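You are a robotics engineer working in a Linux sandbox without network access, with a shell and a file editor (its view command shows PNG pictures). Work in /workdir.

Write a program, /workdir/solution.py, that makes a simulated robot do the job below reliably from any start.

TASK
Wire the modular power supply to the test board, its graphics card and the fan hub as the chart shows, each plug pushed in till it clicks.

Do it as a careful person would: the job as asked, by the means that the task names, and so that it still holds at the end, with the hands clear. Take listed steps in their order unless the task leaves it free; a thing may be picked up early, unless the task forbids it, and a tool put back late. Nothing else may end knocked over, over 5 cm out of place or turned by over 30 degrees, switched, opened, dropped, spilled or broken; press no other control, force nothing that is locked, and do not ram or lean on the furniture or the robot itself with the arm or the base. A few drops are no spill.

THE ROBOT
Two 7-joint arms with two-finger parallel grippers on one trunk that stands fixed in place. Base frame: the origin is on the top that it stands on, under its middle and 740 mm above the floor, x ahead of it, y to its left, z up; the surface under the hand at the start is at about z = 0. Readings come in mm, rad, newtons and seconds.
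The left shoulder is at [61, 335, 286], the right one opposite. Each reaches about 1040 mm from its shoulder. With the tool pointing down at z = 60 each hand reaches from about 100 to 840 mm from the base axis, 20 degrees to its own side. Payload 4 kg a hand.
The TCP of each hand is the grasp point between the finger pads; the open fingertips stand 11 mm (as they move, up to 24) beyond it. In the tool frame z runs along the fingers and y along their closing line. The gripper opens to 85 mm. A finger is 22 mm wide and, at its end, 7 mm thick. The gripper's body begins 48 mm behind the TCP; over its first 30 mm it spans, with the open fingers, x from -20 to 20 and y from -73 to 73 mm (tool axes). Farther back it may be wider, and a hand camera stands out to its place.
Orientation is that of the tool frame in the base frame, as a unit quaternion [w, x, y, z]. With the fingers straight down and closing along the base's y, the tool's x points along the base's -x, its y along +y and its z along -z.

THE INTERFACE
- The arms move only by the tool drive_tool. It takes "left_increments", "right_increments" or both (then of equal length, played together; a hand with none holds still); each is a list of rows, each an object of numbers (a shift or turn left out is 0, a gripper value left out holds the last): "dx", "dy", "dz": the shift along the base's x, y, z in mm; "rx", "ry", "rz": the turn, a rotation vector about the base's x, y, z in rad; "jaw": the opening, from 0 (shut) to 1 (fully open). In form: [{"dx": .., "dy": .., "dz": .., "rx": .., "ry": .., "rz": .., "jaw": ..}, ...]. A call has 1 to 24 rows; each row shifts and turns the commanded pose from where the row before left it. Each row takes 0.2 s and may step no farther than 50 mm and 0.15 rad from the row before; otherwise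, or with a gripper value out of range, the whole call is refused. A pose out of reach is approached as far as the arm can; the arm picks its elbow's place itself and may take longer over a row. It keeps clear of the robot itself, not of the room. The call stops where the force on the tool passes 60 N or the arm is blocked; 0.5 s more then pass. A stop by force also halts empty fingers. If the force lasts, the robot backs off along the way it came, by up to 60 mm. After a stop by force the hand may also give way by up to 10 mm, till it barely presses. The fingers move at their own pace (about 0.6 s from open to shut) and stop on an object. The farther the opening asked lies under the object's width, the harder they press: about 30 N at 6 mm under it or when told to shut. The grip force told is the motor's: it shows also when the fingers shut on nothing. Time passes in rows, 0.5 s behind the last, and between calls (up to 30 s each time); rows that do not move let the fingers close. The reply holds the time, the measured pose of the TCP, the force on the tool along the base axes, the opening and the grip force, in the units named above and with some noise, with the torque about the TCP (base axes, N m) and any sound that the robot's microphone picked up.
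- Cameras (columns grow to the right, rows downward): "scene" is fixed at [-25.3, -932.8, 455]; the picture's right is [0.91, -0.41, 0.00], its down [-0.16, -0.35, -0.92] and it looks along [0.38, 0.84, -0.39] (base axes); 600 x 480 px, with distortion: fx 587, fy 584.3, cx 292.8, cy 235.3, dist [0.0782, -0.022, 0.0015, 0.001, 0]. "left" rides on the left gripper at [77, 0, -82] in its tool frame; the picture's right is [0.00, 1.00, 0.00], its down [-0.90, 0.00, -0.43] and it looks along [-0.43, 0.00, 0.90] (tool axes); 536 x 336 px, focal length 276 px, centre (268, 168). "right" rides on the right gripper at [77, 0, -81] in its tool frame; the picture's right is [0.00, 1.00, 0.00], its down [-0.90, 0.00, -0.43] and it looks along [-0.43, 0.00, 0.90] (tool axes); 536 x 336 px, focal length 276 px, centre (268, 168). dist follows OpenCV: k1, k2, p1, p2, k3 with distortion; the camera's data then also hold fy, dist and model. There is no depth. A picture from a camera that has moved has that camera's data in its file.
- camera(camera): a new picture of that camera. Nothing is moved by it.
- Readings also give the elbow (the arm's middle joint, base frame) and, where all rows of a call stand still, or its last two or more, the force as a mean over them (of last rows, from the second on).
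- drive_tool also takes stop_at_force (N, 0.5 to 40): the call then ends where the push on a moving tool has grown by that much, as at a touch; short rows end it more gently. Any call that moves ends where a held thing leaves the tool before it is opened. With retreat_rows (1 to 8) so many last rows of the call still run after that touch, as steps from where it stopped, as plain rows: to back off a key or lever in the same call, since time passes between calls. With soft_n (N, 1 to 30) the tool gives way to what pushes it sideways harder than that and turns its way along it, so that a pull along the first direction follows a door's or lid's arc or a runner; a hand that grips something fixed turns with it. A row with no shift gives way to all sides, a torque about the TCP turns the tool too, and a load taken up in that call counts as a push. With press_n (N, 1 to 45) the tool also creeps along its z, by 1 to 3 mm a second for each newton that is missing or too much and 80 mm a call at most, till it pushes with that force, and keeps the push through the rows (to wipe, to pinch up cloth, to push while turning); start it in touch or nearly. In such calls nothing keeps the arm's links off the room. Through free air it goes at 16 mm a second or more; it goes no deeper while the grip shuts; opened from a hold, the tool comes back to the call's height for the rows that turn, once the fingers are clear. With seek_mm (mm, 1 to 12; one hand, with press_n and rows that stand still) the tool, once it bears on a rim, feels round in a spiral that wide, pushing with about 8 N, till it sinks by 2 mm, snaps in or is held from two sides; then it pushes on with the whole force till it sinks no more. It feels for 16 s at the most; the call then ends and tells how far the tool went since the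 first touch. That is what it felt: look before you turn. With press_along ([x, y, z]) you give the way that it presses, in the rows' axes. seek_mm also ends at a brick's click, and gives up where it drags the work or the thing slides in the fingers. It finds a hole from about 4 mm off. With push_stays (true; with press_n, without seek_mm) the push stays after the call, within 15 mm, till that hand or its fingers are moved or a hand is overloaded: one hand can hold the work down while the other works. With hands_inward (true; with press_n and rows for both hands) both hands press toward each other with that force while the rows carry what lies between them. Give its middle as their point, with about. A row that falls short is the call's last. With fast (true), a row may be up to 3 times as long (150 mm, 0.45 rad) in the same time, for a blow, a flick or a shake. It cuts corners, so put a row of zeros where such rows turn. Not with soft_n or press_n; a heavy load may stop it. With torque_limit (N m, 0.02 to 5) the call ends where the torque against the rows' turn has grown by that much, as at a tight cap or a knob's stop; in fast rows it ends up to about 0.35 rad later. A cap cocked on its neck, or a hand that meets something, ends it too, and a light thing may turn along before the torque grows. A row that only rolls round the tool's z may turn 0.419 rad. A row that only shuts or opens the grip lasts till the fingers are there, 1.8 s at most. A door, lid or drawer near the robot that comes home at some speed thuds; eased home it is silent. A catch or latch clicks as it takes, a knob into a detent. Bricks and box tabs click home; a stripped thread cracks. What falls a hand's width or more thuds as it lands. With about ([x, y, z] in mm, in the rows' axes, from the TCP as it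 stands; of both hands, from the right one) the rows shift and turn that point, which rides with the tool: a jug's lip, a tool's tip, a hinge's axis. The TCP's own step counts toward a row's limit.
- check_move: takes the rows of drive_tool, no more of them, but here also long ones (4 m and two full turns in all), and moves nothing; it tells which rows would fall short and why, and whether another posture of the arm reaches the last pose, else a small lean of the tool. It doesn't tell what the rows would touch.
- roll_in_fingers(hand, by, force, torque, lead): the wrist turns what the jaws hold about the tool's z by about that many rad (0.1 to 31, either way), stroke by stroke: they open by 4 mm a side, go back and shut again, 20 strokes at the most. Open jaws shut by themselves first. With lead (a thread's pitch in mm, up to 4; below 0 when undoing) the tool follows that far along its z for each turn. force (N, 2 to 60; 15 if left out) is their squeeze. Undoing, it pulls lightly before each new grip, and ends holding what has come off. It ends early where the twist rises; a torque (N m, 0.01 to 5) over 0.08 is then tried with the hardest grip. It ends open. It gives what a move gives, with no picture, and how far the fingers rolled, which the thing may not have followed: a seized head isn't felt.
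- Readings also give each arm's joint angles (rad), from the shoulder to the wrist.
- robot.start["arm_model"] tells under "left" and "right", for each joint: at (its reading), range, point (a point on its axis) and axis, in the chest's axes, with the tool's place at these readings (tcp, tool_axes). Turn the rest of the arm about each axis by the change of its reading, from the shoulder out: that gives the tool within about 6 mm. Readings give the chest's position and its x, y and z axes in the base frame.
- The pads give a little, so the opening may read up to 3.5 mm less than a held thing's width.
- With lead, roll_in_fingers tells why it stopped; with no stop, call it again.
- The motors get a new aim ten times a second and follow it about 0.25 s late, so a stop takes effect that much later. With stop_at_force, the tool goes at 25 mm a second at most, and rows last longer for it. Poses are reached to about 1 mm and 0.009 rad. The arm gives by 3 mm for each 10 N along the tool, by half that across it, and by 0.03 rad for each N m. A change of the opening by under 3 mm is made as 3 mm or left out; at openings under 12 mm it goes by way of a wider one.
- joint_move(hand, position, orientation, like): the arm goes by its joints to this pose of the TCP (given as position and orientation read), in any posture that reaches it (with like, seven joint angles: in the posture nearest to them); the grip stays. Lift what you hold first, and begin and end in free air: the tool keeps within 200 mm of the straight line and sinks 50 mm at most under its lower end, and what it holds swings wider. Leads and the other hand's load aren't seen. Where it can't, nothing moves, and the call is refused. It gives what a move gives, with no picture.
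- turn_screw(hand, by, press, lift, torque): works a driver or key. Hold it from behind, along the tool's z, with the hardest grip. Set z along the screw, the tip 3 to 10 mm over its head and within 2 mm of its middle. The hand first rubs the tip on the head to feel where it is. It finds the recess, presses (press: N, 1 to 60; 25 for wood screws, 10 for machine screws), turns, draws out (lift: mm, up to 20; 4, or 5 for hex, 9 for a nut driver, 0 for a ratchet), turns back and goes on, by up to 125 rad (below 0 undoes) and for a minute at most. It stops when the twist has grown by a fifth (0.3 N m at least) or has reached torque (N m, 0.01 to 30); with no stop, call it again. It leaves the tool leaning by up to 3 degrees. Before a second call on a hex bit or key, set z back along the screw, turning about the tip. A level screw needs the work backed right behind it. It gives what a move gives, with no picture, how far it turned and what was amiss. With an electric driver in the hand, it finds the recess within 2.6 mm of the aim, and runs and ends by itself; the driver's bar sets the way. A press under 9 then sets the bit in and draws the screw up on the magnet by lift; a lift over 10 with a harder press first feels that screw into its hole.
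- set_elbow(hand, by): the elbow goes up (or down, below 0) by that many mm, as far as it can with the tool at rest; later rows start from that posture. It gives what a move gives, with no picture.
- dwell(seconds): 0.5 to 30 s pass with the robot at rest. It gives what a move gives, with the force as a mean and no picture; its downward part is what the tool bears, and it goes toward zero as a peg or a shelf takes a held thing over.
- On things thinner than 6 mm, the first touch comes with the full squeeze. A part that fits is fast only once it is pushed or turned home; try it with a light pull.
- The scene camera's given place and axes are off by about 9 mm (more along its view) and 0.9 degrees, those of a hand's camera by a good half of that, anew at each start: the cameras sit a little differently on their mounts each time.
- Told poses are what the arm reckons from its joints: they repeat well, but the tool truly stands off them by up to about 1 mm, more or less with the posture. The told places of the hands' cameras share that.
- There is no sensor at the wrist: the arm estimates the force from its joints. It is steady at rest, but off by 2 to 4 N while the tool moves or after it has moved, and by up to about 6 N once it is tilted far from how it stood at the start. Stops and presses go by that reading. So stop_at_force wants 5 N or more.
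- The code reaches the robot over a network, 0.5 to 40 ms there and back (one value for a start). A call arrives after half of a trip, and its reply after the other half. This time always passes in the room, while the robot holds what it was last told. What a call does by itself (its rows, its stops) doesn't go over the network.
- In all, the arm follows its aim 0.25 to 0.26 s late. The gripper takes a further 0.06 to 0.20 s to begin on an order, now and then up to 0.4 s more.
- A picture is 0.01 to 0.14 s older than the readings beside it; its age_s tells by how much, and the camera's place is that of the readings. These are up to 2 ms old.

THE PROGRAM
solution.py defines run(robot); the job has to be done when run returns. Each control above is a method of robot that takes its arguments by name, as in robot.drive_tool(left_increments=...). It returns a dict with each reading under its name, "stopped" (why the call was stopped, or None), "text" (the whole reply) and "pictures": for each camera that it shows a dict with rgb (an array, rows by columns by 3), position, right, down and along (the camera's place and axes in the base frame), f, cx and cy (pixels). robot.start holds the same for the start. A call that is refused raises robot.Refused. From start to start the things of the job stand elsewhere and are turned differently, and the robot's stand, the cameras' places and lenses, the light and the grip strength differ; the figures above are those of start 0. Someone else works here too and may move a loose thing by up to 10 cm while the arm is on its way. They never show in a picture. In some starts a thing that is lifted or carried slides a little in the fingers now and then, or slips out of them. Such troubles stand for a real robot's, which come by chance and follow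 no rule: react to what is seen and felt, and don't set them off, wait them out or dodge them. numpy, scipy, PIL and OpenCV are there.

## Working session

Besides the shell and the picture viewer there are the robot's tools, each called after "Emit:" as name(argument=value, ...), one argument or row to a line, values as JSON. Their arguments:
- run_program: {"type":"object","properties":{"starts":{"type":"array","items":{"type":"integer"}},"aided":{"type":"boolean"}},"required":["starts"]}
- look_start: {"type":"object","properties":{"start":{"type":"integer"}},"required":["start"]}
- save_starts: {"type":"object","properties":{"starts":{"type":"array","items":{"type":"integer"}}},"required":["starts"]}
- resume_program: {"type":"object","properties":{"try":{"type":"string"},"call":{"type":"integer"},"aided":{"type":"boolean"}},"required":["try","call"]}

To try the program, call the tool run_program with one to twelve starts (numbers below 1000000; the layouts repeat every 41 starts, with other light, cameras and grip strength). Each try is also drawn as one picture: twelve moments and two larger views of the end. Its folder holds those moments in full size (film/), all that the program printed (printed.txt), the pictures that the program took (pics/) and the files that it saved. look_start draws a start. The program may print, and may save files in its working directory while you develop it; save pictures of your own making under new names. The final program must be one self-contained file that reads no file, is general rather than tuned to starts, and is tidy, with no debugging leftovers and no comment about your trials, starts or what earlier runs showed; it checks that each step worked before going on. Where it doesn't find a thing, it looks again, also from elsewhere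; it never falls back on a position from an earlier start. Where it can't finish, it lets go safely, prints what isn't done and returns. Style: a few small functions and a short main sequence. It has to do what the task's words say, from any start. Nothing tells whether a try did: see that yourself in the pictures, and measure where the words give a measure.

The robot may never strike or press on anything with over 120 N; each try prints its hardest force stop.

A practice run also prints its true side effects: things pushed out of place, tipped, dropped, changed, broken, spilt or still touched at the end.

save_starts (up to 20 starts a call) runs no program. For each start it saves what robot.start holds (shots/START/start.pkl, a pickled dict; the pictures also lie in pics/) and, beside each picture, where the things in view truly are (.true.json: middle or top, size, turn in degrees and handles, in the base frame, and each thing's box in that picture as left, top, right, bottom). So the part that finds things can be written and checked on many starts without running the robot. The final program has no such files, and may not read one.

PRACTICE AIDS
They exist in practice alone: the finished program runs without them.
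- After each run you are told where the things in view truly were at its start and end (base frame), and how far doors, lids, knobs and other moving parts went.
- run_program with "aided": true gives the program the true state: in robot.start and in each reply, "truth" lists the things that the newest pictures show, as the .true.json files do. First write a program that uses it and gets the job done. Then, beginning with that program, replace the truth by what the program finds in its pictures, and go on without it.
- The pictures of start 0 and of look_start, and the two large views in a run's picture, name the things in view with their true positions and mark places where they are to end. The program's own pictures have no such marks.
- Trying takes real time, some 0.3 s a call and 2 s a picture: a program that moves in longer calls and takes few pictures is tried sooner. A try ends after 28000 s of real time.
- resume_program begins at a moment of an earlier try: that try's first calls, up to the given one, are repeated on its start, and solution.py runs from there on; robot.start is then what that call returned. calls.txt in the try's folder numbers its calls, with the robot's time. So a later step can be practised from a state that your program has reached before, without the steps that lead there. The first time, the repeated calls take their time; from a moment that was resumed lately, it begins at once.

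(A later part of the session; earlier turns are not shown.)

```bash
cd /workdir; cat p3_vision.py p4_things.py
```

```text
# ---------------------------------------------------------------- seeing

# Log ratios red/green and blue/green and log brightness, each against the mat: means, then spreads.
COLOURS = {'black': ([0.3, -0.1, -1.1], [0.13, 0.08, 0.35]), 'blue': ([-0.08, 0.43, -0.8], [0.16, 0.12, 0.4]),
           'white': ([0.3, -0.16, 0.0], [0.09, 0.06, 0.33]), 'red': ([1.35, -0.1, -1.1], [0.3, 0.13, 0.45]),
           'yellow': ([0.55, -0.8, -0.2], [0.15, 0.25, 0.45]), 'green': ([-0.05, -0.5, -0.4], [0.15, 0.13, 0.35]),
           'mat': ([0, 0, -0.2], [0.05, 0.04, 0.4]), 'wire': None, 'any': ([0, 0, 0], [9, 9, 9])}


def box(colour, x, y, z):
    return Record(colour=colour, low=np.array([min(x), min(y), min(z)], float), high=np.array([max(x), max(y), max(z)], float))


def ray_hits(origin, ways, part):
    """How many times its own length each ray goes till it enters a box; infinite where it misses."""
    ways = 1 / (ways + np.float32(1e-9))
    a, b = (part.low - origin).astype('f') * ways, (part.high - origin).astype('f') * ways
    near, far = np.minimum(a, b), np.maximum(a, b)
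    near, far = np.maximum(np.maximum(near[..., 0], near[..., 1]), near[..., 2]), np.minimum(np.minimum(far[..., 0], far[..., 1]), far[..., 2])
    return np.where((near < far) & (near > 0), near, np.inf)


class Shape:
    """A thing made of boxes, sampled along the rims of its faces and all over them, as far as `reach` from its origin."""

    def __init__(self, parts, step, reach=np.inf):
        self.parts, self.colours = parts, sorted({part.colour for part in parts})
        rows = []
        for part, (k, i, j), side in itertools.product(parts, ((0, 1, 2), (1, 2, 0), (2, 0, 1)), (0, 1)):
            size, e = part.high - part.low, np.eye(3)
            corner, normal = part.low + side * size * e[k], (2 * side - 1) * e[k]
            spread = lambda axis, gap: (np.arange(n := int(np.ceil(size[axis] / gap))) + 0.5)[:, None] / n * size * e[axis]
            tail = lambda along, area: [*along, *normal, area, self.colours.index(part.colour)]
            for a, b in ((i, j), (j, i)):
                line = spread(a, step)
                rows += [[*(corner + p + end * size * e[b]), *tail(size * e[a] / len(line), 0)] for p in line for end in (0, 1)]
            if part.colour != 'any':
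                grid = (spread(i, 1.3 * step)[:, None] + spread(j, 1.3 * step)).reshape(-1, 3)
                rows += [[*(corner + p), *tail([0, 0, 0], size[i] * size[j] / len(grid))] for p in grid]
        rows = np.array(rows, 'f')
        rows = rows[norm(rows[:, :3], axis=1) < reach]
        rows = rows[np.all([box_gap(rows[:, :3] + 0.1 * rows[:, 6:9], part.low, part.high) > -0.01 for part in parts], 0)]
        self.points, self.along, self.normals, self.areas, self.layers = rows[:, :3], rows[:, 3:6], rows[:, 6:9], rows[:, 9], rows[:, 10]
        self.middle = self.points.mean(0)

    def facing(self, eyes):
        """How squarely each sample is seen from each eye; zero where it is turned away or hidden."""
        ways = (self.points - eyes[:, None]).astype('f')
        clear = np.all([ray_hits(eyes[:, None], ways, part) > 0.999 for part in self.parts], 0)
        return np.maximum(-(unit(ways) * self.normals).sum(-1), 0) * clear


class View:
    """A picture, ready for shapes to be held against it. `known` lists the poses and boxes of what else is in it."""

    def __init__(self, picture, camera, tint, known=()):
        self.picture, self.camera, self.tint, self.maps = picture, camera, tint, (None,)
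        self.focus, self.centre = picture['f'], (picture['cx'], picture['cy'])
        image = cv2.GaussianBlur(picture['rgb'].astype('f'), (0, 0), 0.7)
        self.tones = tones(image) - np.r_[tint, 0].astype('f')
        mat = norm(self.tones[..., :2], axis=-1) < 0.1
        self.tones[..., 2] -= np.median(self.tones[..., 2][mat]) if mat.mean() > 0.04 else np.percentile(self.tones[..., 2], 75)
        dx, dy = cv2.Scharr(image, -1, 1, 0) / 32, cv2.Scharr(image, -1, 0, 1) / 32
        edges = np.dstack([(dy * dy - dx * dx).mean(2), -2 * (dx * dy).mean(2)])
        self.edges = edges / (cv2.dilate(norm(edges, axis=2), np.ones((5, 5))) + (1 + 0.015 * image.mean(2)) ** 2)[..., None]
        v, u = np.mgrid[0.5:mat.shape[0]:2, 0.5:mat.shape[1]:2]
        rays = np.dstack([(u - self.centre[0]) / self.focus, (v - self.centre[1]) / self.focus, np.ones_like(u)]) @ camera[:3, :3].T
        depth, behind = np.full(u.shape, 1e4, 'f'), np.full(u.shape, -1, np.int8)
        for T, parts in known:
            eye, ways = apply(inv(T), camera[:3, 3]), (rays @ T[:3, :3]).astype('f')
            for part in parts:
                hits = ray_hits(eye, ways, part)
                behind[hits < depth] = list(COLOURS).index(part.colour)
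                depth = np.minimum(depth, hits)
        self.depth, self.behind = (grid.repeat(2, 0).repeat(2, 1) for grid in (depth, behind))

    def among(self, known, correction=pose()):
        return View(self.picture, correction @ self.camera, self.tint, known)

    def likeness(self, colour):
        mean, spread = np.array(COLOURS[colour], 'f')
        return np.tanh(2 - (self.tones - mean) ** 2 @ spread ** -2 / 3)

    def evidence(self, colour):
        """From -1 to 1, how much each pixel speaks for a new thing of that colour. A known thing that may look so explains it away."""
        if colour == 'wire':
            return -self.likeness('mat') * (self.behind < 0)
        if isinstance(colour, tuple):
            return np.max([self.likeness(strand) for strand in colour], 0)
        explained = np.isin(self.behind, [list(COLOURS).index(name) for name in (colour, 'any')])
        return np.minimum(self.likeness(colour), 1 - explained).astype('f')

    def glance(self, colour, points, blur):
        """The evidence for a colour around points, and which of them are in sight."""
        x, y, z = apply(inv(self.camera), points).T
        u, v = (np.round(k / np.maximum(z, 1) * self.focus + centre).astype(int) for k, centre in zip((x, y), self.centre))
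        inside = (u >= 0) & (u < self.depth.shape[1]) & (v >= 0) & (v < self.depth.shape[0]) & (z > 1)
        seen = self.layers([colour], round(blur * self.focus / np.median(z[inside]) if inside.any() else 0, 1))[v * inside, u * inside]
        return seen[:, 2], inside & (z < seen[:, 3] + 3)

    def layers(self, colours, blur):
        """Blurred maps of edges, colour and depth, one under the other for the colours."""
        if self.maps[0] != (colours, blur):
            soft = lambda image: cv2.GaussianBlur(image, (0, 0), blur) if blur else image
            edges = soft(self.edges) * np.float32(np.hypot(1, blur))
            self.maps = (colours, blur), np.vstack([np.dstack([edges, soft(self.evidence(colour)), self.depth]) for colour in colours])
        return self.maps[1]

    def score(self, shape, poses, blur):
        """How well the shape matches at groups of near poses (groups, n, 4, 4): by edges, by colour, and the most these could be."""
        local = (inv(self.camera) @ poses).astype('f')
        facing = shape.facing(inv(local[:, 0])[:, :3, 3])
        used = facing.any(0) | (np.arange(len(shape.areas)) == 0)
        facing, areas, layers = facing[:, None, used], shape.areas[used], shape.layers[used]
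        x, y, z = np.moveaxis(local[..., :3, :3] @ shape.points[used].T + local[..., :3, 3:], 2, 0)
        tx, ty, tz = np.moveaxis(local[..., :3, :3] @ shape.along[used].T, 2, 0)
        far = np.median(z)
        z = np.maximum(z, 1)
        x, y = x / z, y / z
        tx, ty = tx - x * tz, ty - y * tz
        u, v = x * self.focus + self.centre[0], y * self.focus + self.centre[1]
        height, width = self.depth.shape
        pixels = round(2 * blur * self.focus / max(far, 60)) / 2
        maps = self.layers(shape.colours, pixels)
        seen = cv2.remap(maps, u.reshape(-1, len(areas)), (v + layers * height).reshape(-1, len(areas)), cv2.INTER_LINEAR).reshape(*u.shape, 4)
        shown = (u > 0) & (u < width - 1) & (v > 0) & (v < height - 1) & (z < seen[..., 3] + 3)
        length = np.sqrt(tx * tx + ty * ty) + np.float32(1e-6)
        rims, faces = shown * np.minimum(5 * facing, 1), shown * facing * areas
        return np.stack([(rims * (seen[..., 0] * (tx * tx - ty * ty) + seen[..., 1] * 2 * tx * ty) / length).sum(-1), (faces * seen[..., 2]).sum(-1),
                         (rims * length).sum(-1), faces.sum(-1)])


def told(picture):
    return pose(picture['position'], np.stack([picture[k] for k in ('right', 'down', 'along')], 1))


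def tones(image):
    red, green, blue = np.moveaxis(np.log(image + np.float32(6)), -1, 0)
    return np.dstack([red - green, blue - green, green])


def mat_tint(rgb):
    """The commonest colour in a picture of the mat."""
    ratios = tones(cv2.blur(rgb.astype('f'), (5, 5)))[..., :2].reshape(-1, 2)[::7]
    ratios = ratios[ratios[:, 1] - ratios[:, 0] > np.median(ratios[:, 1] - ratios[:, 0])]
    return np.median(ratios, 0)


def nudge(steps, pivot):
    """Poses that shift by steps[..., :3] and turn by steps[..., 3:] degrees about a pivot."""
    axes = Rot.from_rotvec(steps[..., 3:].reshape(-1, 3), degrees=True).as_matrix().reshape(*steps.shape[:-1], 3, 3)
    return pose(steps[..., :3] + pivot - axes @ pivot, axes)


def fit(shape, views, seeds, spread, blurs, penalty=lambda poses: 0, most=16, keep=1):
    """Climbs from seed poses to those where the shape matches best, by ever smaller random steps, one round for each blur."""
    seeds, spread = np.reshape(seeds, (-1, 4, 4)), np.array(spread, float)

    def worth(poses, blur, weights=(1, 0.15, 0, 0)):
        return np.tensordot(weights, sum(view.score(shape, poses, blur) for view in views), 1) - penalty(poses)
    counts = np.geomspace(min(len(seeds), most), min(keep, len(seeds)), len(blurs)).round().astype(int)
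    for blur, count in zip(blurs, counts):
        if count < len(seeds):
            seeds = seeds[np.argsort(-worth(seeds[:, None], blur)[:, 0])[:count]]
        steps = random.normal(size=(count, int(np.clip(400 / count, 12, 60)), 6)) * spread * (blur + 0.15)
        steps = np.concatenate([0 * steps[:, :1], steps, -steps], 1)
        ranks = np.argsort(np.argsort(-worth(seeds[:, None] @ nudge(steps, shape.middle), blur)))
        weights = 0.6 ** (ranks * 25 / steps.shape[1])
        seeds = seeds @ nudge((weights[..., None] * steps).sum(1) / weights.sum(1)[:, None], shape.middle)
    worths = worth(seeds[:, None], 0, (1, 0.3, -0.2, 0))[:, 0]  # In the end, edges that are due but missing count against a pose.
    return seeds[np.argsort(-worths)], np.sort(worths)[::-1]


def fading(first, rounds):
    return np.geomspace(first + 0.1, 0.1, rounds) - 0.1


def straying(expected, spread, views=()):
    """A penalty on poses for lying off an expected one, whose doubt is `spread` (mm and degrees along its axes).

    A single view tells little of distance, so a shift along its line of sight counts much more."""
    sight = 5 / max(spread[:3]) * unit(apply(inv(expected), views[0].camera[:3, 3])) if len(views) == 1 else np.zeros(3)

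    def penalty(poses):
        off = inv(expected) @ poses
        spin = Rot.from_matrix(off[..., :3, :3].reshape(-1, 3, 3)).as_rotvec(degrees=True).reshape(*off.shape[:-2], 3)
        return ((np.concatenate([off[..., :3, 3], spin], -1) / spread) ** 2).sum(-1) + (off[..., :3, 3] @ sight) ** 2
    return penalty


# ---------------------------------------------------------------- the things of the job

WIDTH = {'black': 52.4, 'blue': 22.6, 'white': 18.8, 'red': 14.6}
LEAD = {'black': 335, 'blue': 335, 'white': 430, 'red': 430}
WIRE = {'black': 12, 'blue': 6, 'white': 8, 'red': 7}
STRANDS = {'black': ('red', 'yellow'), 'blue': ('blue',), 'white': ('yellow',), 'red': ('red',)}
NOSE = {'black': 3.9, 'blue': 2.2, 'white': 3.9, 'red': 3.9}


def span(half):
    return -half, half


def pads(width):
    return [box('any', span(11), side * (width / 2 + np.array(layer)), (tip(width) - 37.2, tip(width)))
            for side in (-1, 1) for layer in ((0.15, 1.6), (1.6, 6.75))]


def hand_parts(width):
    links = [box('any', span(x), (side * width / 2, side * (width / 2 + y)), (-60, tip(width) - z))
             for side in (-1, 1) for x, y, z in ((8, 15, 8), (14, 24, 37))]
    return pads(width) + links + [box('any', span(14), span(73), (-80, -32)), box('any', span(40), span(45), (-300, -75))]


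def plug_parts(colour):
    half = WIDTH[colour] / 2
    pins = [y + np.array(span(1.7)) for y in (-7.7, -2.6, 2.6, 7.7)] if colour == 'blue' else [span(half - 1.35)]
    return [box(colour, (-13.2, 0), span(half), span(5)), box(colour, (-13.6, 7), span(2.9), (7.4, 8.6)), box('wire', (-34, -13.2), span(2), span(2)),
            *[box(colour, (0, 9.8), y, span(NOSE[colour] - 0.15)) for y in pins]]


def socket_parts(colour):
    half, high = WIDTH[colour] / 2 + 0.5, NOSE[colour] + 1.8
    return [box(colour, (0, 13), span(half), span(high)), box('any', (-0.05, 0), span(half - 1.5), span(high - 1.5)),
            box('yellow', (1.5, 4.1), span(3.1), (high, high + 1.4))]


def carried(T, parts):
    """Boxes moved by a pose that turns by right angles only."""
    return [box(part.colour, *apply(T, [part.low, part.high]).T) for part in parts]


def upright(x, y, z, lug):
    return pose([x, y, z], turn('ZY', lug, 90))


# Each fixture with its place on the bench, as seen from the power supply; its largest parts come first.
FIXTURES = {
    'power supply': Record(
        place=pose([0, 0, 0]),
        sockets={'black': pose([-83.3, 35.3, 30]), 'blue': pose([-83.3, -40.8, 30]), 'white': pose([-83.3, 35.3, 63.8]), 'red': pose([-83.3, -40.8, 63.8])},
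        parts=[box('black', span(70), span(74.5), (0, 85))]),
    'test board': Record(
        place=pose([-151, 215.5, 0]),
        sockets={'black': upright(36, -76.3, 32.5, -90), 'white': upright(101, 44.5, 32.5, 0), 'red': upright(-59.5, -60.6, 116.5, 180)},
        parts=[box('white', span(127.5), span(101.6), (0, 8)), box('black', span(114), span(88), (8, 19.5)), box('black', (-70, -53), (-80.5, 60), (26, 103.4)),
               box('any', (-34, 98), (-45.4, -41.6), (19.5, 51.5)), box('black', (-5, 65), (-28, 42), (19.5, 58.6)), box('any', (-53, -51), (-80.5, 95), (19.5, 104.6)),
               box('any', (-72, -52), (95, 96.5), (19.5, 105)), box('any', (-20, 60), (68, 96), (19.5, 50)), box('white', (85, 100), (72, 92), (19.5, 46))]),
    'fan hub': Record(
        place=pose([-241, 0, 0]),
        sockets={'blue': upright(6, 0, 26, 0)},
        parts=[box('black', span(21.2), span(35.2), (0, 12)), box('green', span(19), span(33), (12, 13)), box('white', span(11.5), span(57.5), (0, 2))]
        + [box('white', (-15.3, -10.9), (y - 5, y + 5), (13, 18.6)) for y in (-24, -8, 8, 24)]),
}
BENCH = [part for fixture in FIXTURES.values() for part in carried(fixture.place, fixture.parts[:3])]
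for fixture in FIXTURES.values():
    fixture.parts += [part for colour, T in fixture.sockets.items() for part in carried(T, socket_parts(colour))]
BLACK_LOOP = [box('any', (-172, -142), (35, 70), (30, 60)), box('any', (-170, -138), (70, 180), (42, 90)), box('any', (-156, -108), (130, 180), (60, 124))]
WALLS = [box('any', (230, 400), span(2000), (0, 2000)), box('any', span(2000), (730, 900), (0, 2000))]
CHART, CHART_LEAN = [box('any', (0, 100), span(235), (0, 305))], pose(axes=turn('y', 29))
CHART_FOOT = [box('white', (0, 14), span(210), (0, 0.5)), box('mat', (-14, 0), span(210), (0, 0.4))]
UNSEEN = [box('any', (120, 800), span(800), (0, 125)), box('any', (400, 800), (-150, 800), (0, 270)), box('any', (590, 800), span(800), (0, 2000)),
          box('any', span(800), (480, 800), (0, 2000))]
```

```bash
cd /workdir; cat p5_cell.py; cat b.sh lg2.sh at.sh; ls; ls runs | tail -20
```

```text
# ---------------------------------------------------------------- the work cell

UP = (0, 0, 1)
SURROUNDINGS = {(name, colour): Shape(carried(inv(T), fixture.parts), 2, 35 if name == 'test board' else 45)
                for name, fixture in FIXTURES.items() for colour, T in fixture.sockets.items()}


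class Cell:
    """The robot and what it knows of the things around it."""

    def __init__(self, robot):
        self.robot, self.last, self.sounds = robot, robot.start, []
        self.things, self.seated, self.keep_out = {}, {}, [(pose(), UNSEEN)]
        self.left, self.right = self.arms = Arm(self, 'left'), Arm(self, 'right')

    def call(self, what, **arguments):
        try:
            self.last = getattr(self.robot, what)(**arguments)
        except self.robot.Refused as reason:
            raise Trouble(f'a move was refused: {reason}')
        self.sounds.append(str(self.last.get('heard', '')))
        return self.last

    def heard(self, sound, since):
        return sum(sounds.count(sound) for sounds in self.sounds[since:])

    def known(self, arms=None, fixtures=True):
        """The poses and boxes of what the cameras are expected to show."""
        hands = [(arm.tool, hand_parts(arm.width)) for arm in arms or self.arms]
        return hands + [*self.seated.values()] + [*self.things.values()] * fixtures

    def clearance(self, points, table=True):
        """The distance from points to the table, the things on it and the robot's mast."""
        x, y, z = np.moveaxis(points, -1, 0)
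        mast = np.stack([40 - 0.35 * (np.clip(z, 100, 700) - 100), 0 * y, np.minimum(z, 700)], -1)
        gaps = np.minimum(z if table else np.inf, norm(points - mast, axis=-1) - 45)
        for T, parts in [*self.things.values(), *self.seated.values(), *self.keep_out]:
            gaps = np.minimum(gaps, parts_gap(points @ inv(T)[:3, :3].T + inv(T)[:3, 3], parts))
        return gaps

    def hidden(self, point, eyes, arm):
        """From which eyes a known thing or the arm's hand covers the point."""
        ways = (eyes - point).astype('f')
        return np.any([ray_hits(apply(inv(T), point), ways @ T[:3, :3], part) < 1 for T, parts in self.known([arm]) for part in parts], 0)

    def take_turn(self, point):
        """The arm on the side of a point, with the other one out of its way."""
        arm = self.left if point[1] > 0 else self.right
        arm.other.retire()
        return arm

    def socket(self, job):
        return self.things[job.fixture][0] @ FIXTURES[job.fixture].sockets[job.colour]


def parts_gap(points, parts):
    low, high = np.array([(part.low, part.high) for part in parts], 'f').transpose(1, 2, 0)
    out = [np.maximum(low[k] - points[..., k, None].astype('f'), points[..., k, None].astype('f') - high[k]) for k in range(3)]
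    return (np.sqrt(sum(np.maximum(k, 0) ** 2 for k in out)) + np.minimum(np.maximum(np.maximum(out[0], out[1]), out[2]), 0)).min(-1)


def quality(shape, views, T):
    """The shares of a shape's edges and colours that the views bear out."""
    edges, colours, rims, faces = sum(view.score(shape, T[None, None], 0) for view in views).ravel()
    return edges / (rims + 20), colours / (faces + 20)


def calibrate(arm, targets):
    """Takes pictures from above, and finds from them the colour of the mat and, by the fingers, how the camera truly sits."""
    shots = [(arm.look(np.array(target), 400, UP), arm.tool) for target in targets]
    arm.tint = np.median([mat_tint(view.picture['rgb']) for view, _ in shots], 0)
    seeds = nudge(random.normal(size=(400, 6)) * [4, 4, 6, 0, 0, 0], np.zeros(3))
    fingers, _ = fit(Shape(pads(arm.width), 2), [View(view.picture, arm.lens, arm.tint) for view, _ in shots], seeds,
                     [1, 1, 1, 0.2, 0.2, 0.2], fading(1.5, 24), straying(pose(), [6, 6, 6, 0.4, 0.4, 0.4]))
    arm.lens = inv(fingers[0]) @ arm.lens
    return [View(view.picture, tool @ arm.lens, arm.tint, [(tool, hand_parts(85))]) for view, tool in shots]


def survey(cell):
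    """Finds the fixtures and the chart from above, and gives each arm a place to wait at."""
    views = [view for arm in cell.arms for view in calibrate(arm, [(300, 130 * arm.side, 0), (380, 220 * arm.side, 0), (300, 330 * arm.side, 0)])]
    shape, grid = Shape(BENCH, 20), np.mgrid[280:700:25, -400:150:25, 0:1].reshape(3, -1).T
    bench = fit(shape, views, pose(grid), [1, 1, 0, 0, 0, 0.3], fading(12, 12), most=4)[0][0]
    print('bench', six(bench), np.round(quality(shape, views, bench), 2))  # dbg
    if quality(shape, views, bench)[1] < 0.2:
        raise Trouble('the power supply and the test board were not found')
    seeds = bench @ nudge(random.uniform(-1, 1, (1500, 6)) * [60, 70, 0, 0, 0, 12] + [0, 305, 0, 0, 0, 0], np.zeros(3))
    chart = fit(Shape(CHART_FOOT, 8), views, seeds, [1, 3, 0, 0, 0, 0.4], fading(6, 12), most=6)[0][0]
    cell.things = {name: (bench @ fixture.place, fixture.parts) for name, fixture in FIXTURES.items()}
    cell.things['chart'], cell.keep_out = (chart @ CHART_LEAN, CHART), [(bench, WALLS)]
    for arm in cell.arms:
        waits = [arm.plan([pose([250, y * arm.side, 400], turn('ZY', 0, 180))]) for y in ((430, 400) if arm.side > 0 else (580, 550))]
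        arm.rest = min(waits, key=lambda wait: wait[0])[1][0]
        arm.retire()


def measure_fixture(cell, job):
    """Looks at the job's socket from close by and corrects the pose of its fixture. Returns the views."""
    socket, (T, parts) = cell.socket(job), cell.things[job.fixture]
    arm, shape = cell.take_turn(socket[:3, 3]), Shape(parts, 2 if job.fixture == 'fan hub' else 5)
    ways = unit(UP - 1.3 * socket[:3, 0]) + [(0, -0.35, 0), (0, 0.35, 0)] - 0.5 * socket[2, 0] * socket[:3, 2]
    shots = [(arm.look(socket[:3, 3], 170, way), cell.known(fixtures=False)) for way in ways]
    views = [view.among(rest) for view, rest in shots]
    seeds = T @ nudge(random.normal(size=(100, 6)) * [4, 4, 0, 0, 0, 0.5], np.zeros(3))
    found = fit(shape, views, seeds, [1, 1, 0, 0, 0, 0.3], fading(2, 14), straying(T, [4, 4, 1, 1, 1, 0.4]), most=4)[0][0]
    print(' fixture', job.fixture, six(found), six(inv(T) @ found), np.round(quality(shape, views, found), 2))  # dbg
    cell.things[job.fixture] = found, parts
    return [view.among(rest + [*cell.things.values()]) for view, rest in shots]


def locate_socket(job, arm, view):
    """Where the job's socket appears to be in a view, in which the arm holds a plug before it."""
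    socket = arm.cell.socket(job)
    view = view.among(arm.cell.known(fixtures=False) + [(arm.plug, plug_parts(job.colour))])
    seeds = socket @ pose(random.normal(size=(150, 3)) * 2)
    return fit(SURROUNDINGS[job.fixture, job.colour], [view], seeds, [1, 1, 1, 0, 0, 0], fading(1, 10), straying(socket, [1.5] * 6, [view]), most=3)[0][0]
./mk.sh p1_head.py p2_arm.py p3_vision.py p4_things.py p5_cell.py p6_plugs.py p7_plan.py p8_act.py "$@" dbg.py
#!/bin/bash
grep -E '^ (pick|depth|laid|JOB|handover|hop|wedge|rim|caught)|^  (ready|in sock)|^[a-zA-Z]|'"'pop" runs/$1/log.txt | sed -E 's/^  ready [a-z]+ \[[^]]*\] \[[^]]*\] +\| truth-est/  rdy/; s/ z \[.*//; s/^ +(#[0-9]+).*pop.*/ POP\1/; s/ +/ /g; s/pick ([a-z]+) ([a-z])[a-z]+ ([a-z]+ -?[0-9]+) -?[0-9]+ \[.*\]/\1 \2 \3/; s/(handover [0-9]+) .*/\1/; s/ hop [-0-9.]+ [-0-9.]+ ([-0-9.]+) \[.*/~\1/; s/ yaw / y/; s/ tilt / t/; s/\.0 t/ t/; s/^(...)[a-z]* plug, (.)[a-z ]*: (the )?/XX \1-\2 /; s/ in socket\? ([-0-9.]+) \[ *([-0-9.]+).*/ in?\1,\2/; s/laid \[ *([-0-9]+)[.0-9]* ([-0-9]+).*/laid \1 \2/; s/True/T/; s/False/F/; s/depth /d/' | awk '/^ JOB/{printf "\n"; next} /^~/{printf "%s", $0; next} {printf " |%s", substr($0,1,60)}' | sed 's/| /|/g; s/\[ /[/g'; echo
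#!/bin/bash
# at.sh RUN "JOB text" from-pattern [to-pattern] [width]
awk -v j=" JOB $2" 'index($0,j)==1{f=1;next} /^ JOB/{f=0} f' runs/$1/log.txt | grep -v '^  option' | sed -n "/$3/,/${4:-NEVER}/p" | sed -E "s/, 'press_along': \[[^]]*\]//; s/stopped in row ([0-9]+) \((left|right) hand\): /STOP\1 /; s/the force on the tool changed by as much as was asked[^{]*/touch/; s/^ +//; s/, /,/g; s/ T \[[^]]*\]//; s/ q \[[^]]*\]//; s/'//g; s/ +/ /g; s/stop_at_force/saf/" | cut -c1-${5:-150}
at.sh
b.sh
bak
base.py
cal012.pkl
cal1.py
cal10r.npy
cal2.py
chk.py
dbg.py
ds49.pkl
e1.py
e2.py
e3.py
e4.py
e5.py
e_close.py
e_survey.py
f.sh
fix012.pkl
g2.py
geo.py
lay.py
layout.pkl
lg.sh
lg2.sh
lib.py
mk.sh
mont.py
motion.py
ms.py
o40.txt
o43.txt
old
old1
old2
old3
ov.py
p1_head.py
p2_arm.py
p3_vision.py
p4_things.py
p5_cell.py
p6_plugs.py
p7_plan.py
p8_act.py
pics
r50.pkl
runs
seg.sh
shots
sift.pkl
solution.py
start0
sub.py
t1.py
t10.py
t11.py
t12.py
t13.py
t14.py
t15.py
t16.py
t17.py
t18.py
t19.py
t2.py
t20.py
t21.py
t22.py
t23.py
t24.py
t25.py
t26.py
t27.py
t28.py
t29.py
t3.py
t30.py
t31.py
t32.py
t33.py
t34.py
t35.py
t36.py
t37.py
t38.py
t39.py
t4.py
t40.py
t41.py
t42.py
t43.py
t44.py
t45.py
t46.py
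t47.py
t48.py
t49.py
t5.py
t50.py
t51.py
t52.py
t53.py
t54.py
t55.py
t56.py
t57.py
t58.py
t59.py
t6.py
t60.py
t61.py
t62.py
t7.py
t8.py
t9.py
t_col.py
v
x1.py
x2.py
x3.py
024_start17
024_start20
024_start21
024_start25
024_start3
024_start37
024_start38
024_start9
025_start41
025_start44
025_start50
025_start51
025_start53
025_start55
025_start58
025_start61
025_start62
025_start66
025_start78
025_start79
```

```bash
cd /workdir; for s in 41 44 50 51 53 55 58 61 62 66 78 79; do echo "== $s"; ./lg2.sh 025_start$s | grep -E 'XX|POP' | cut -c1-330; done
```

```text
== 41
 |handover r nose 0 58 |handover 18 |rdy [-0.8 0.4 -0.4] y1 t2 |rim -4.7~8.5~4.4 |d0.0 F |caught 4.0 |wedge [10. 23.1] 0 |XX blu-f plug did not click
 |in?0.08,-3.6 |socket l body 90 7 |XX blu-f jaws missed the plug
 |handover l flat 170 92 |XX whi-p plug must be taken anew |laid 295 245
== 44
 |handover l nose 150 103 |handover 35 |XX red-p no free way for the right arm |POP#735 |laid 315 -207 |in?-0.84,-0.4 |the red plug came out of the test board
 |in?-0.82,-0.7 |handover r nose 0 75 |XX red-t something is in the way of the right hand
 |socket l body 0 29 |XX red-p something is in the way of the left hand
 |socket l body 10 44 |XX red-p something is in the way of the left hand
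== 50
 |socket l body 0 42 |XX bla-p no free way for the left arm
 |socket l body 0 56 |XX bla-p no free way for the left arm
 |socket l body 0 70 |XX bla-p no free way for the left arm
 |socket r body -10 67 |XX bla-p plug must be taken anew |laid 401 -358
 |table r body 10 116 |XX bla-t something is in the way of the right hand
 |table r lead 0 121 |XX bla-t plug must be taken anew |laid 362 -341
 |table r lead 30 124 |XX bla-t something is in the way of the right hand
 |table r lead 15 128 |XX bla-t plug must be taken anew |laid 233 -332
 |handover r nose 0 64 |XX whi-t something is in the way of the right hand
 |handover r nose 10 71 |XX whi-t something is in the way of the right hand
 |handover r nose 10 77 |XX whi-t something is in the way of the right hand
 |handover l nose -10 89 |XX whi-t something is in the way of the left hand
 |table l body 140 144 |XX red-p plug must be taken anew |laid 328 209
== 51
 |handover r nose 0 76 |XX red-t plug must be taken anew
== 53
 |handover l nose 20 115 |XX bla-t plug must be taken anew |laid 309 -401
 |handover r nose -20 91 |handover 38 |XX bla-t plug has turned in the fingers |laid 215 -422
 |handover l nose 150 95 |handover 35 |XX red-p left arm was stopped: stopped (right hand): the hel
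 |table l body 170 134 |XX red-p plug must be taken anew |laid 342 171
 |handover l nose 150 107 |handover 35 |rdy [0.5 0.3 -1.4] y-1 t135 |rim -1.9~1.0~5.8 |d6.1 F |caught 7.4 |rdy [-0.4 0.1 -1.2] y0 t115 |rim -9.0 |rdy [0.6 -0.3 0. ] y1 t91 |rim -11.0 |XX red-p plug did not find the socket |laid 245 -375
== 55
 |socket r body 0 34 |XX blu-p right arm was stopped: stopped (right hand): the he
 |socket r body 10 42 |XX blu-p plug slipped out of the fingers
== 58
== 61
 |handover l nose 0 83 |handover 25 |rdy [-0.2 -0.6 -0. ] y180 t1 |rim -5.1~10.1~4.8 |d3.1 F |caught 3.0 |wedge [12.1 23.2] 0 |XX red-t plug did not click
 |XX red-p no hand can get at the red plug
 |XX red-p no loose red plug was found
 |XX red-p no hand can get at the red plug
 |table l lead 15 131 |XX red-p jaws missed the plug
 |table l lead 0 155 |XX red-p plug must be taken anew |POP#1509 |in?-0.8,0.3 |the red plug came out of the test board
 |in?-0.73,-7. |table r lead 0 139 |XX red-t plug must be taken anew
 |table l lead -15 147 |XX red-p plug is no longer there
 |table l lead 30 135 |XX red-p plug is no longer there
 |table l body -170 139 |XX red-p jaws missed the plug |Not done: the red plug is not in the power supply.
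== 62
== 66
 |table l body 0 133 |XX bla-t plug must be taken anew |laid 167 -366
 |table r body 0 124 |XX blu-p plug must be taken anew |laid 422 -402
 |table r body 0 118 |XX blu-p plug must be taken anew |laid 511 -230
 |table r body -10 124 |XX blu-f plug must be taken anew |laid 391 -400
 |handover r nose 0 57 |handover 26 |XX whi-t right arm was stopped: stopped (right hand): the he
 |handover l nose -10 57 |handover 25 |XX whi-t no free way for the right arm |laid 281 173
 |table l lead 45 140 |XX whi-p jaws missed the plug
 |handover r flat 160 155 |XX whi-p plug must be taken anew |laid 263 188
 |table l lead -15 135 |XX whi-p plug must be taken anew
 |table l lead 30 159 |XX red-p plug must be taken anew |laid 253 187
 |table l body 160 157 |XX red-p plug must be taken anew |laid 264 157
 |socket r body -20 94 |rdy [0.3 1.1 -1.7] y0 t90 |rim -0.2~0.4~1.6~0.4~0.3~0.6~0.2~0.6~0.3~0.9~0.5~0.7~0.5~0.7 |rdy [-0.5 0.7 0. ] y-2 t90 |rim 2.4~0.4~1.6~0.5~0.3~0.8~0.3~0.8~0.4~0.8~0.3~0.6~0.6~0.8 |rdy [-0.3 0.5 -0.3] y-1 t87 |rim 0.7~1.4~1.9~0.6~0.4~0.5~0.3~1.9~0.7~2.3~0.6~1.2~0.7~1.0 |XX red-p plug did not find the socket 
 |in?-0.89,0.5 |socket l body 0 47 |XX red-p no free way for the left arm |POP#1772 |laid 219 -350 |in?-0.03,-2.8 |in?0.05,-0.4 |in?-0.92,-0.3 |the blue plug came out of the power supply
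== 78
 |handover r nose -50 86 |handover 31 |rdy [0.3 -0.3 -0.4] y-88 t2 |rim 0.4~2.3 |d8.4 F |caught 0.9 |wedge [12. 27.3] 0 |XX bla-t plug did not click
 |in?-0.7,-1. |XX bla-t no loose black plug was found
 |handover r flat -140 102 |handover 38 |rdy [-0.5 -6.8 -0.9] y-88 t0 |rim -0.3~0.1~0.1~0.4~0.4~0.4~0.6~0.7~0.4~0.6~0.5~0.7~0.8~0.6 |rdy [-3.5 -6. 11. ] y-89 t1 |rim 5.8~0.3~6.5 |d19.5 F |caught 5.1 |rdy [-1.4 -3.7 4. ] y269 t11 |rim 2.0~0.0~0.1~0.0~0.4~0.4~0.1~0.4~0.4~0.5~0.4~0.3~10.2~0.7 |XX bla-t plug did not find the socket 
 |in?-0.49,-1.3 |XX bla-t no loose black plug was found
 |XX bla-t no loose black plug was found
 |handover r nose -50 136 |XX bla-t jaws missed the plug
 |XX bla-t no hand can get at the black plug
 |XX bla-t no loose black plug was found
 |table l body 170 150 |XX red-p plug must be taken anew |laid 279 280
 |table l body 140 150 |XX red-p plug must be taken anew |laid 229 295
== 79
 |socket l body 0 41 |XX bla-p no free way for the left arm
 |handover r nose 0 64 |XX blu-f jaws missed the plug
 |table r lead 0 130 |XX blu-f plug must be taken anew |laid 429 -375
 |socket l body 30 85 |XX whi-p plug must be taken anew |laid 365 313
 |table l lead 30 147 |XX red-p plug must be taken anew |laid 339 204
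 |table l body 110 141 |XX red-p plug must be taken anew |laid 204 252
```

```bash
cd /workdir; ./at.sh 025_start41 "blue fan hub 0" "sockets" "wedge" 170 | cut -c1-170 | head -60
```

```text
sockets [-0.1 -0.1 0.6]
refit blue [ 226.7 -193.2 57.4] [66 88 66] [ 0.2 -0.3 0.2 -0.8 -0.6 1.4] 21 23 [ 0.29 -0.04] | truth-est [-0.8 0.4 -0.4] yaw 1.0 tilt 2 z [48.0,86.0]
ready blue [ 226.7 -193.2 57.4] [66 88 66] | truth-est [-0.8 0.4 -0.4] yaw 1.0 tilt 2 z [48.0,86.0]
#327 dr l 661.9 [231.8,-188.9,73.1] F [0.5,0.8,0.9] w 22.9 34.3 {saf: 20} {head pan,tilt: [-0.096,1.084]}
#328 dr l 664.0 [232.0,-188.9,69.2] F [2.1,0.3,2.5] w 22.9 35.2 {saf: 6} STOP8 touch{head pan,tilt: [-0.096,1.084]}
#329 dr l 665.9 [232.7,-188.2,68.4] F [0.3,5.2,12.1] w 22.9 34.8 {press_n: 12} {head pan,tilt: [-0.096,1.084]}
rim -4.7
#330 dr l 666.8 [232.2,-189.1,70.0] F [1.3,-0.3,0.7] w 22.9 34.6 {saf: 20} {head pan,tilt: [-0.096,1.084]}
#331 dr l 667.5 [232.0,-192.5,71.4] F [0.9,0.6,0.8] w 22.9 35.3 {saf: 20} {head pan,tilt: [-0.096,1.084]}
#332 dr l 668.3 [232.1,-192.3,71.1] F [0.3,0.9,0.2] w 22.9 34.7 {saf: 20} {head pan,tilt: [-0.096,1.084]}
#333 dr l 670.2 [232.4,-192.9,59.9] F [0.0,2.1,12.2] w 22.9 34.6 {press_n: 12} {head pan,tilt: [-0.096,1.084]}
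hop 0 0 8.5 [-0.2 0.3]
#334 dr l 671.5 [231.8,-192.1,71.0] F [1.2,0.0,-0.5] w 22.9 34.7 {saf: 20} {head pan,tilt: [-0.096,1.084]}
#335 dr l 672.2 [234.3,-193.3,70.8] F [1.2,-0.4,0.4] w 22.9 35.3 {saf: 20} {head pan,tilt: [-0.096,1.084]}
#336 dr l 673.0 [234.2,-193.1,70.6] F [0.6,0.9,-0.6] w 22.9 34.7 {saf: 20} {head pan,tilt: [-0.096,1.084]}
#337 dr l 674.9 [234.3,-192.8,64.0] F [0.9,3.4,11.4] w 22.9 34.7 {press_n: 12} {head pan,tilt: [-0.096,1.084]}
hop 0 1.8 4.4 [-0.1 2.2]
#338 dr l 676.9 [234.4,-193.3,63.8] F [0.1,2.3,19.8] w 22.9 35.0 {press_n: 20,soft_n: 3} {head pan,tilt: [-0.096,1.084]}
#339 dr l 678.8 [234.4,-193.3,63.8] F [0.2,2.5,26.0] w 22.9 34.6 {press_n: 26,soft_n: 3} {head pan,tilt: [-0.096,1.084]}
#340 dr l 680.8 [235.1,-193.3,63.6] F [1.5,1.7,29.9] w 22.9 34.7 {press_n: 31,soft_n: 3} {head pan,tilt: [-0.096,1.084]}
depth 0.0 False
#341 dr l 681.5 [235.0,-191.6,63.6] F [2.8,-2.3,10.1] w 22.9 34.8 {head pan,tilt: [-0.096,1.084]}
#342 dr l 682.3 [234.3,-190.3,63.5] F [1.9,-0.8,3.5] w 22.9 35.2 {head pan,tilt: [-0.096,1.084]}
#343 dr l 683.4 [233.9,-187.2,63.7] F [1.0,-2.4,4.4] w 22.9 34.6 {head pan,tilt: [-0.096,1.084]}
#344 dr l 684.6 [234.3,-191.2,63.4] F [1.3,4.4,8.0] w 22.9 34.6 {head pan,tilt: [-0.096,1.084]}
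#345 dr l 685.7 [234.1,-190.8,63.6] F [1.8,-1.6,4.7] w 22.9 34.4 {head pan,tilt: [-0.096,1.084]}
caught 4.0
#346 dr l 687.1 [234.1,-190.7,63.4] F [0.9,0.6,1.2] w 36.9 0.1 {head pan,tilt: [-0.096,1.084]}
#347 dr l 688.5 [219.0,-191.7,78.1] F [1.7,0.2,0.2] w 36.9 0.1 {saf: 20} {head pan,tilt: [-0.096,1.084]}
#348 dr l 689.7 [218.4,-192.2,78.5] F [1.0,0.9,2.8] w 8.1 0.6 {head pan,tilt: [-0.096,1.084]}
#349 dr l 690.5 [219.6,-193.4,76.2] F [-0.1,1.5,2.5] w 7.5 1.1 {saf: 20} {head pan,tilt: [-0.096,1.084]}
#350 dr l 692.8 [220.0,-192.8,64.8] F [0.2,0.6,5.0] w 7.3 0.2 {saf: 6} {head pan,tilt: [-0.096,1.084]}
#351 dr l 694.8 [219.0,-193.6,55.2] F [-0.8,2.0,19.5] w 8.1 0.9 {press_n: 20,soft_n: 3} {head pan,tilt: [-0.096,1.084]}
#352 dr l 697.2 [219.3,-191.5,53.3] F [1.3,4.4,24.4] w 6.8 0.5 {press_n: 27,soft_n: 3} {head pan,tilt: [-0.096,1.084]}
#353 dr l 699.2 [219.6,-191.1,53.0] F [1.0,2.1,31.6] w 6.0 0.4 {press_n: 33,soft_n: 3} {head pan,tilt: [-0.096,1.084]}
#354 dr l 701.1 [219.8,-191.3,52.6] F [1.3,2.0,38.0] w 6.0 0.7 {press_n: 39,soft_n: 3} {head pan,tilt: [-0.096,1.084]}
#355 dr l 703.1 [220.4,-191.7,52.3] F [0.3,2.9,43.5] w 6.5 1.0 {press_n: 45,soft_n: 3} {head pan,tilt: [-0.096,1.084]}
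#356 dr l 705.0 [220.8,-192.0,52.2] F [0.6,3.1,45.8] w 6.5 1.1 {press_n: 45,soft_n: 3} {head pan,tilt: [-0.096,1.084]}
wedge [10. 23.1] 0
```

```bash
cd /workdir; ./at.sh 025_start61 "red test board 0" "sockets" "wedge" 170 | cut -c1-170 | head -40; echo; ./at.sh 025_start58 "blue fan hub 0" "sockets" "depth" 170 | cut -c1-170 | head -40
```

```text
sockets [ 0.3 -0.7 0.4]
refit red [299.7 11.5 148. ] [127 90 -52] [ 0.3 0.1 0.5 0.6 -0.1 -0.2] 9 10 [ 0.23 -0.01] | truth-est [-0.2 -0.6 -0. ] yaw 180.0 tilt 1 z [138.0,176.0]
ready red [299.7 11.5 148. ] [127 90 -52] | truth-est [-0.2 -0.6 -0. ] yaw 180.0 tilt 1 z [138.0,176.0]
#741 dr r 1418.9 [300.6,8.2,163.6] F [-0.4,2.5,0.5] w 14.4 36.8 {saf: 20} 
#742 dr r 1420.5 [301.7,9.0,160.8] F [-0.7,0.8,0.1] w 14.4 37.0 {saf: 6} STOP6 touch
#743 dr r 1422.4 [303.8,13.2,159.1] F [2.1,8.0,12.0] w 14.4 37.1 {press_n: 12} 
rim -5.1
#744 dr r 1423.2 [301.1,8.1,160.3] F [0.4,1.8,-0.7] w 14.4 36.6 {saf: 20} 
#745 dr r 1424.0 [301.6,8.7,168.3] F [-1.3,2.4,-1.7] w 14.4 37.1 {saf: 20} 
#746 dr r 1424.9 [299.9,12.8,161.6] F [-1.7,1.3,-1.4] w 14.4 36.6 {saf: 20} 
#747 dr r 1425.6 [301.0,12.8,161.3] F [-1.1,1.1,-1.2] w 14.4 36.9 {saf: 20} 
#748 dr r 1427.5 [300.8,12.3,149.0] F [-3.1,-0.9,11.5] w 14.4 36.6 {press_n: 12} 
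hop 0 0 10.1 [0.5 0. ]
#749 dr r 1428.7 [301.2,12.2,163.3] F [-1.0,0.7,-0.5] w 14.4 36.8 {saf: 20} 
#750 dr r 1429.4 [298.5,12.8,161.7] F [-1.7,0.7,-0.4] w 14.4 36.4 {saf: 20} 
#751 dr r 1430.1 [298.7,12.9,161.7] F [0.4,3.1,-0.6] w 14.4 37.0 {saf: 20} 
#752 dr r 1432.0 [298.9,12.7,154.3] F [-3.2,-1.4,11.4] w 14.4 36.7 {press_n: 12} 
hop 0 1.8 4.8 [-0. 2.1]
#753 dr r 1433.9 [300.8,12.7,153.0] F [-1.5,-1.7,20.8] w 14.4 37.2 {press_n: 20,soft_n: 3} 
#754 dr r 1435.8 [301.9,12.6,152.3] F [0.1,-0.3,25.1] w 14.4 37.2 {press_n: 26,soft_n: 3} 
#755 dr r 1437.7 [303.2,12.0,150.9] F [-0.1,-0.5,30.3] w 14.4 36.9 {press_n: 31,soft_n: 3} 
depth 3.1 False
#756 dr r 1438.4 [300.6,11.1,151.5] F [1.7,3.8,2.8] w 14.4 37.0 
#757 dr r 1439.1 [300.1,10.8,151.9] F [-0.2,1.9,-0.1] w 14.4 37.1 
#758 dr r 1440.2 [299.8,10.3,152.0] F [0.1,7.9,-0.1] w 14.4 36.2 
#759 dr r 1441.3 [299.7,13.3,151.8] F [-0.6,-1.7,5.0] w 14.4 36.5 
#760 dr r 1442.5 [300.1,12.0,151.7] F [-1.0,4.5,2.1] w 14.4 37.1 
caught 3.0
#761 dr r 1443.4 [300.0,10.5,150.5] F [-1.6,1.6,-1.1] w 28.3 0.0 
#762 dr r 1444.7 [286.7,12.4,168.4] F [-1.5,0.5,-1.9] w 28.3 0.1 {saf: 20} 
#763 dr r 1445.8 [287.7,12.7,168.7] F [-1.0,1.3,-1.2] w 8.8 0.0 
#764 dr r 1446.5 [287.8,12.5,165.3] F [0.1,1.6,0.2] w 8.8 0.0 {saf: 20} 
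#765 dr r 1449.0 [287.4,12.4,151.1] F [-0.3,1.1,-0.5] w 8.8 0.1 {saf: 6} 
#766 dr r 1451.0 [287.0,13.2,140.6] F [-3.6,-1.0,21.4] w 9.2 0.9 {press_n: 20,soft_n: 3} 
#767 dr r 1452.8 [286.9,13.2,140.5] F [-3.6,0.6,28.3] w 9.2 0.6 {press_n: 27,soft_n: 3} 
#768 dr r 1454.8 [286.4,13.3,140.2] F [-3.7,0.5,33.5] w 9.2 0.9 {press_n: 33,soft_n: 3} 
#769 dr r 1456.7 [286.2,13.7,140.1] F [-2.8,-0.8,38.8] w 10.0 3.4 {press_n: 39,soft_n: 3} 
#770 dr r 1459.2 [285.5,16.8,139.6] F [-3.6,4.3,42.3] w 3.6 0.1 {press_n: 45,soft_n: 3} 
#771 dr r 1461.1 [284.7,16.6,138.6] F [-3.8,1.2,44.9] w 7.2 10.1 {press_n: 45,soft_n: 3} 
wedge [12.1 23.2] 0

sockets [0.1 0.2 0.3]
refit blue [ 277.6 -143.2 57.7] [110 89 111] [0.1 0. 0.1 0.8 0.6 1. ] 33 34 [0.27 0.08] | truth-est [-1.5 0.5 0.5] yaw -1.0 tilt 3 z [49.0,87.0]
ready blue [ 277.6 -143.2 57.7] [110 89 111] | truth-est [-1.5 0.5 0.5] yaw -1.0 tilt 3 z [49.0,87.0]
#339 dr l 636.6 [276.9,-137.1,72.3] F [-0.7,-0.9,1.5] w 22.8 40.2 {saf: 20} 
#340 dr l 638.6 [277.6,-137.9,68.1] F [1.2,0.8,2.3] w 22.8 39.9 {saf: 6} STOP7 touch
#341 dr l 640.5 [278.3,-137.3,67.4] F [1.1,4.9,12.2] w 22.8 40.2 {press_n: 12} 
rim -3.9
#342 dr l 641.4 [276.8,-137.8,70.2] F [-0.4,-0.1,-0.3] w 22.8 39.8 {saf: 20} 
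#343 dr l 642.1 [278.1,-142.0,69.5] F [-0.6,1.2,-1.9] w 22.8 39.7 {saf: 20} 
#344 dr l 642.9 [276.6,-142.3,70.3] F [0.4,1.3,-1.1] w 22.8 39.9 {saf: 20} 
#345 dr l 644.8 [276.4,-142.8,58.0] F [-1.0,2.6,12.3] w 22.8 39.6 {press_n: 12} 
hop 0 0 9.4 [-0.4 -0.8]
#346 dr l 646.1 [277.1,-142.5,71.6] F [-0.9,-1.1,-2.1] w 22.8 40.0 {saf: 20} 
#347 dr l 646.8 [277.8,-142.4,69.5] F [-0.5,-0.7,-1.3] w 22.8 39.2 {saf: 20} 
#348 dr l 647.5 [279.7,-142.2,69.5] F [-1.0,-0.1,-0.9] w 22.8 40.0 {saf: 20} 
#349 dr l 649.5 [279.6,-142.9,62.7] F [-0.9,1.4,10.8] w 22.8 39.5 {press_n: 12} 
hop 0 1.8 4.7 [-0.7 2.3]
#350 dr l 651.4 [279.5,-143.2,62.3] F [-2.8,2.9,20.6] w 22.8 39.6 {press_n: 20,soft_n: 3} 
#351 dr l 653.4 [279.7,-143.2,62.1] F [-2.4,1.4,26.1] w 22.8 39.7 {press_n: 26,soft_n: 3} 
#352 dr l 655.3 [279.6,-143.1,60.4] F [-2.2,1.6,30.6] w 22.8 39.9 {press_n: 31,soft_n: 3} 
depth 3.1 False
sockets [-0.1 0.3 0.2] [-0.4 0.3 1.1]
refit blue [ 277.1 -142.6 57.4] [-159 88 -158] [-2.2 0.3 -0.2 0.3 2.1 -0.8] -22 -7 [ 0.19 -0.04] | truth-est [-1.8 -0.6 -0.3] yaw 0.0 tilt 3 z [49.0,87.0]
ready blue [ 277.1 -142.6 57.4] [-159 88 -158] | truth-est [-1.8 -0.6 -0.3] yaw 0.0 tilt 3 z [49.0,87.0]
#368 dr l 676.6 [276.2,-138.4,70.7] F [-0.5,-0.5,0.5] w 22.8 39.9 {saf: 20} 
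#369 dr l 678.6 [276.4,-139.1,65.7] F [0.2,-0.5,0.2] w 22.8 40.0 {saf: 6} STOP7 touch
#370 dr l 680.5 [276.0,-138.8,60.5] F [-1.3,3.4,11.1] w 22.8 40.4 {press_n: 12} 
rim 0.9
#371 dr l 681.4 [276.0,-138.5,63.2] F [1.6,0.8,-0.8] w 22.8 40.2 {saf: 20} 
#372 dr l 682.2 [276.2,-142.6,63.1] F [0.1,1.0,0.1] w 22.8 39.6 {saf: 20} 
#373 dr l 682.9 [277.1,-143.4,63.1] F [0.0,0.1,0.2] w 22.8 40.0 {saf: 20} 
#374 dr l 684.9 [276.4,-143.2,55.6] F [-1.6,3.4,11.3] w 22.8 39.8 {press_n: 12} 
hop 0 0 4.9 [-0.4 0. ]
#375 dr l 686.8 [276.3,-143.0,51.3] F [-1.6,3.1,20.5] w 22.8 40.2 {press_n: 20,soft_n: 3} {heard: snap}
depth 10.1 True
```

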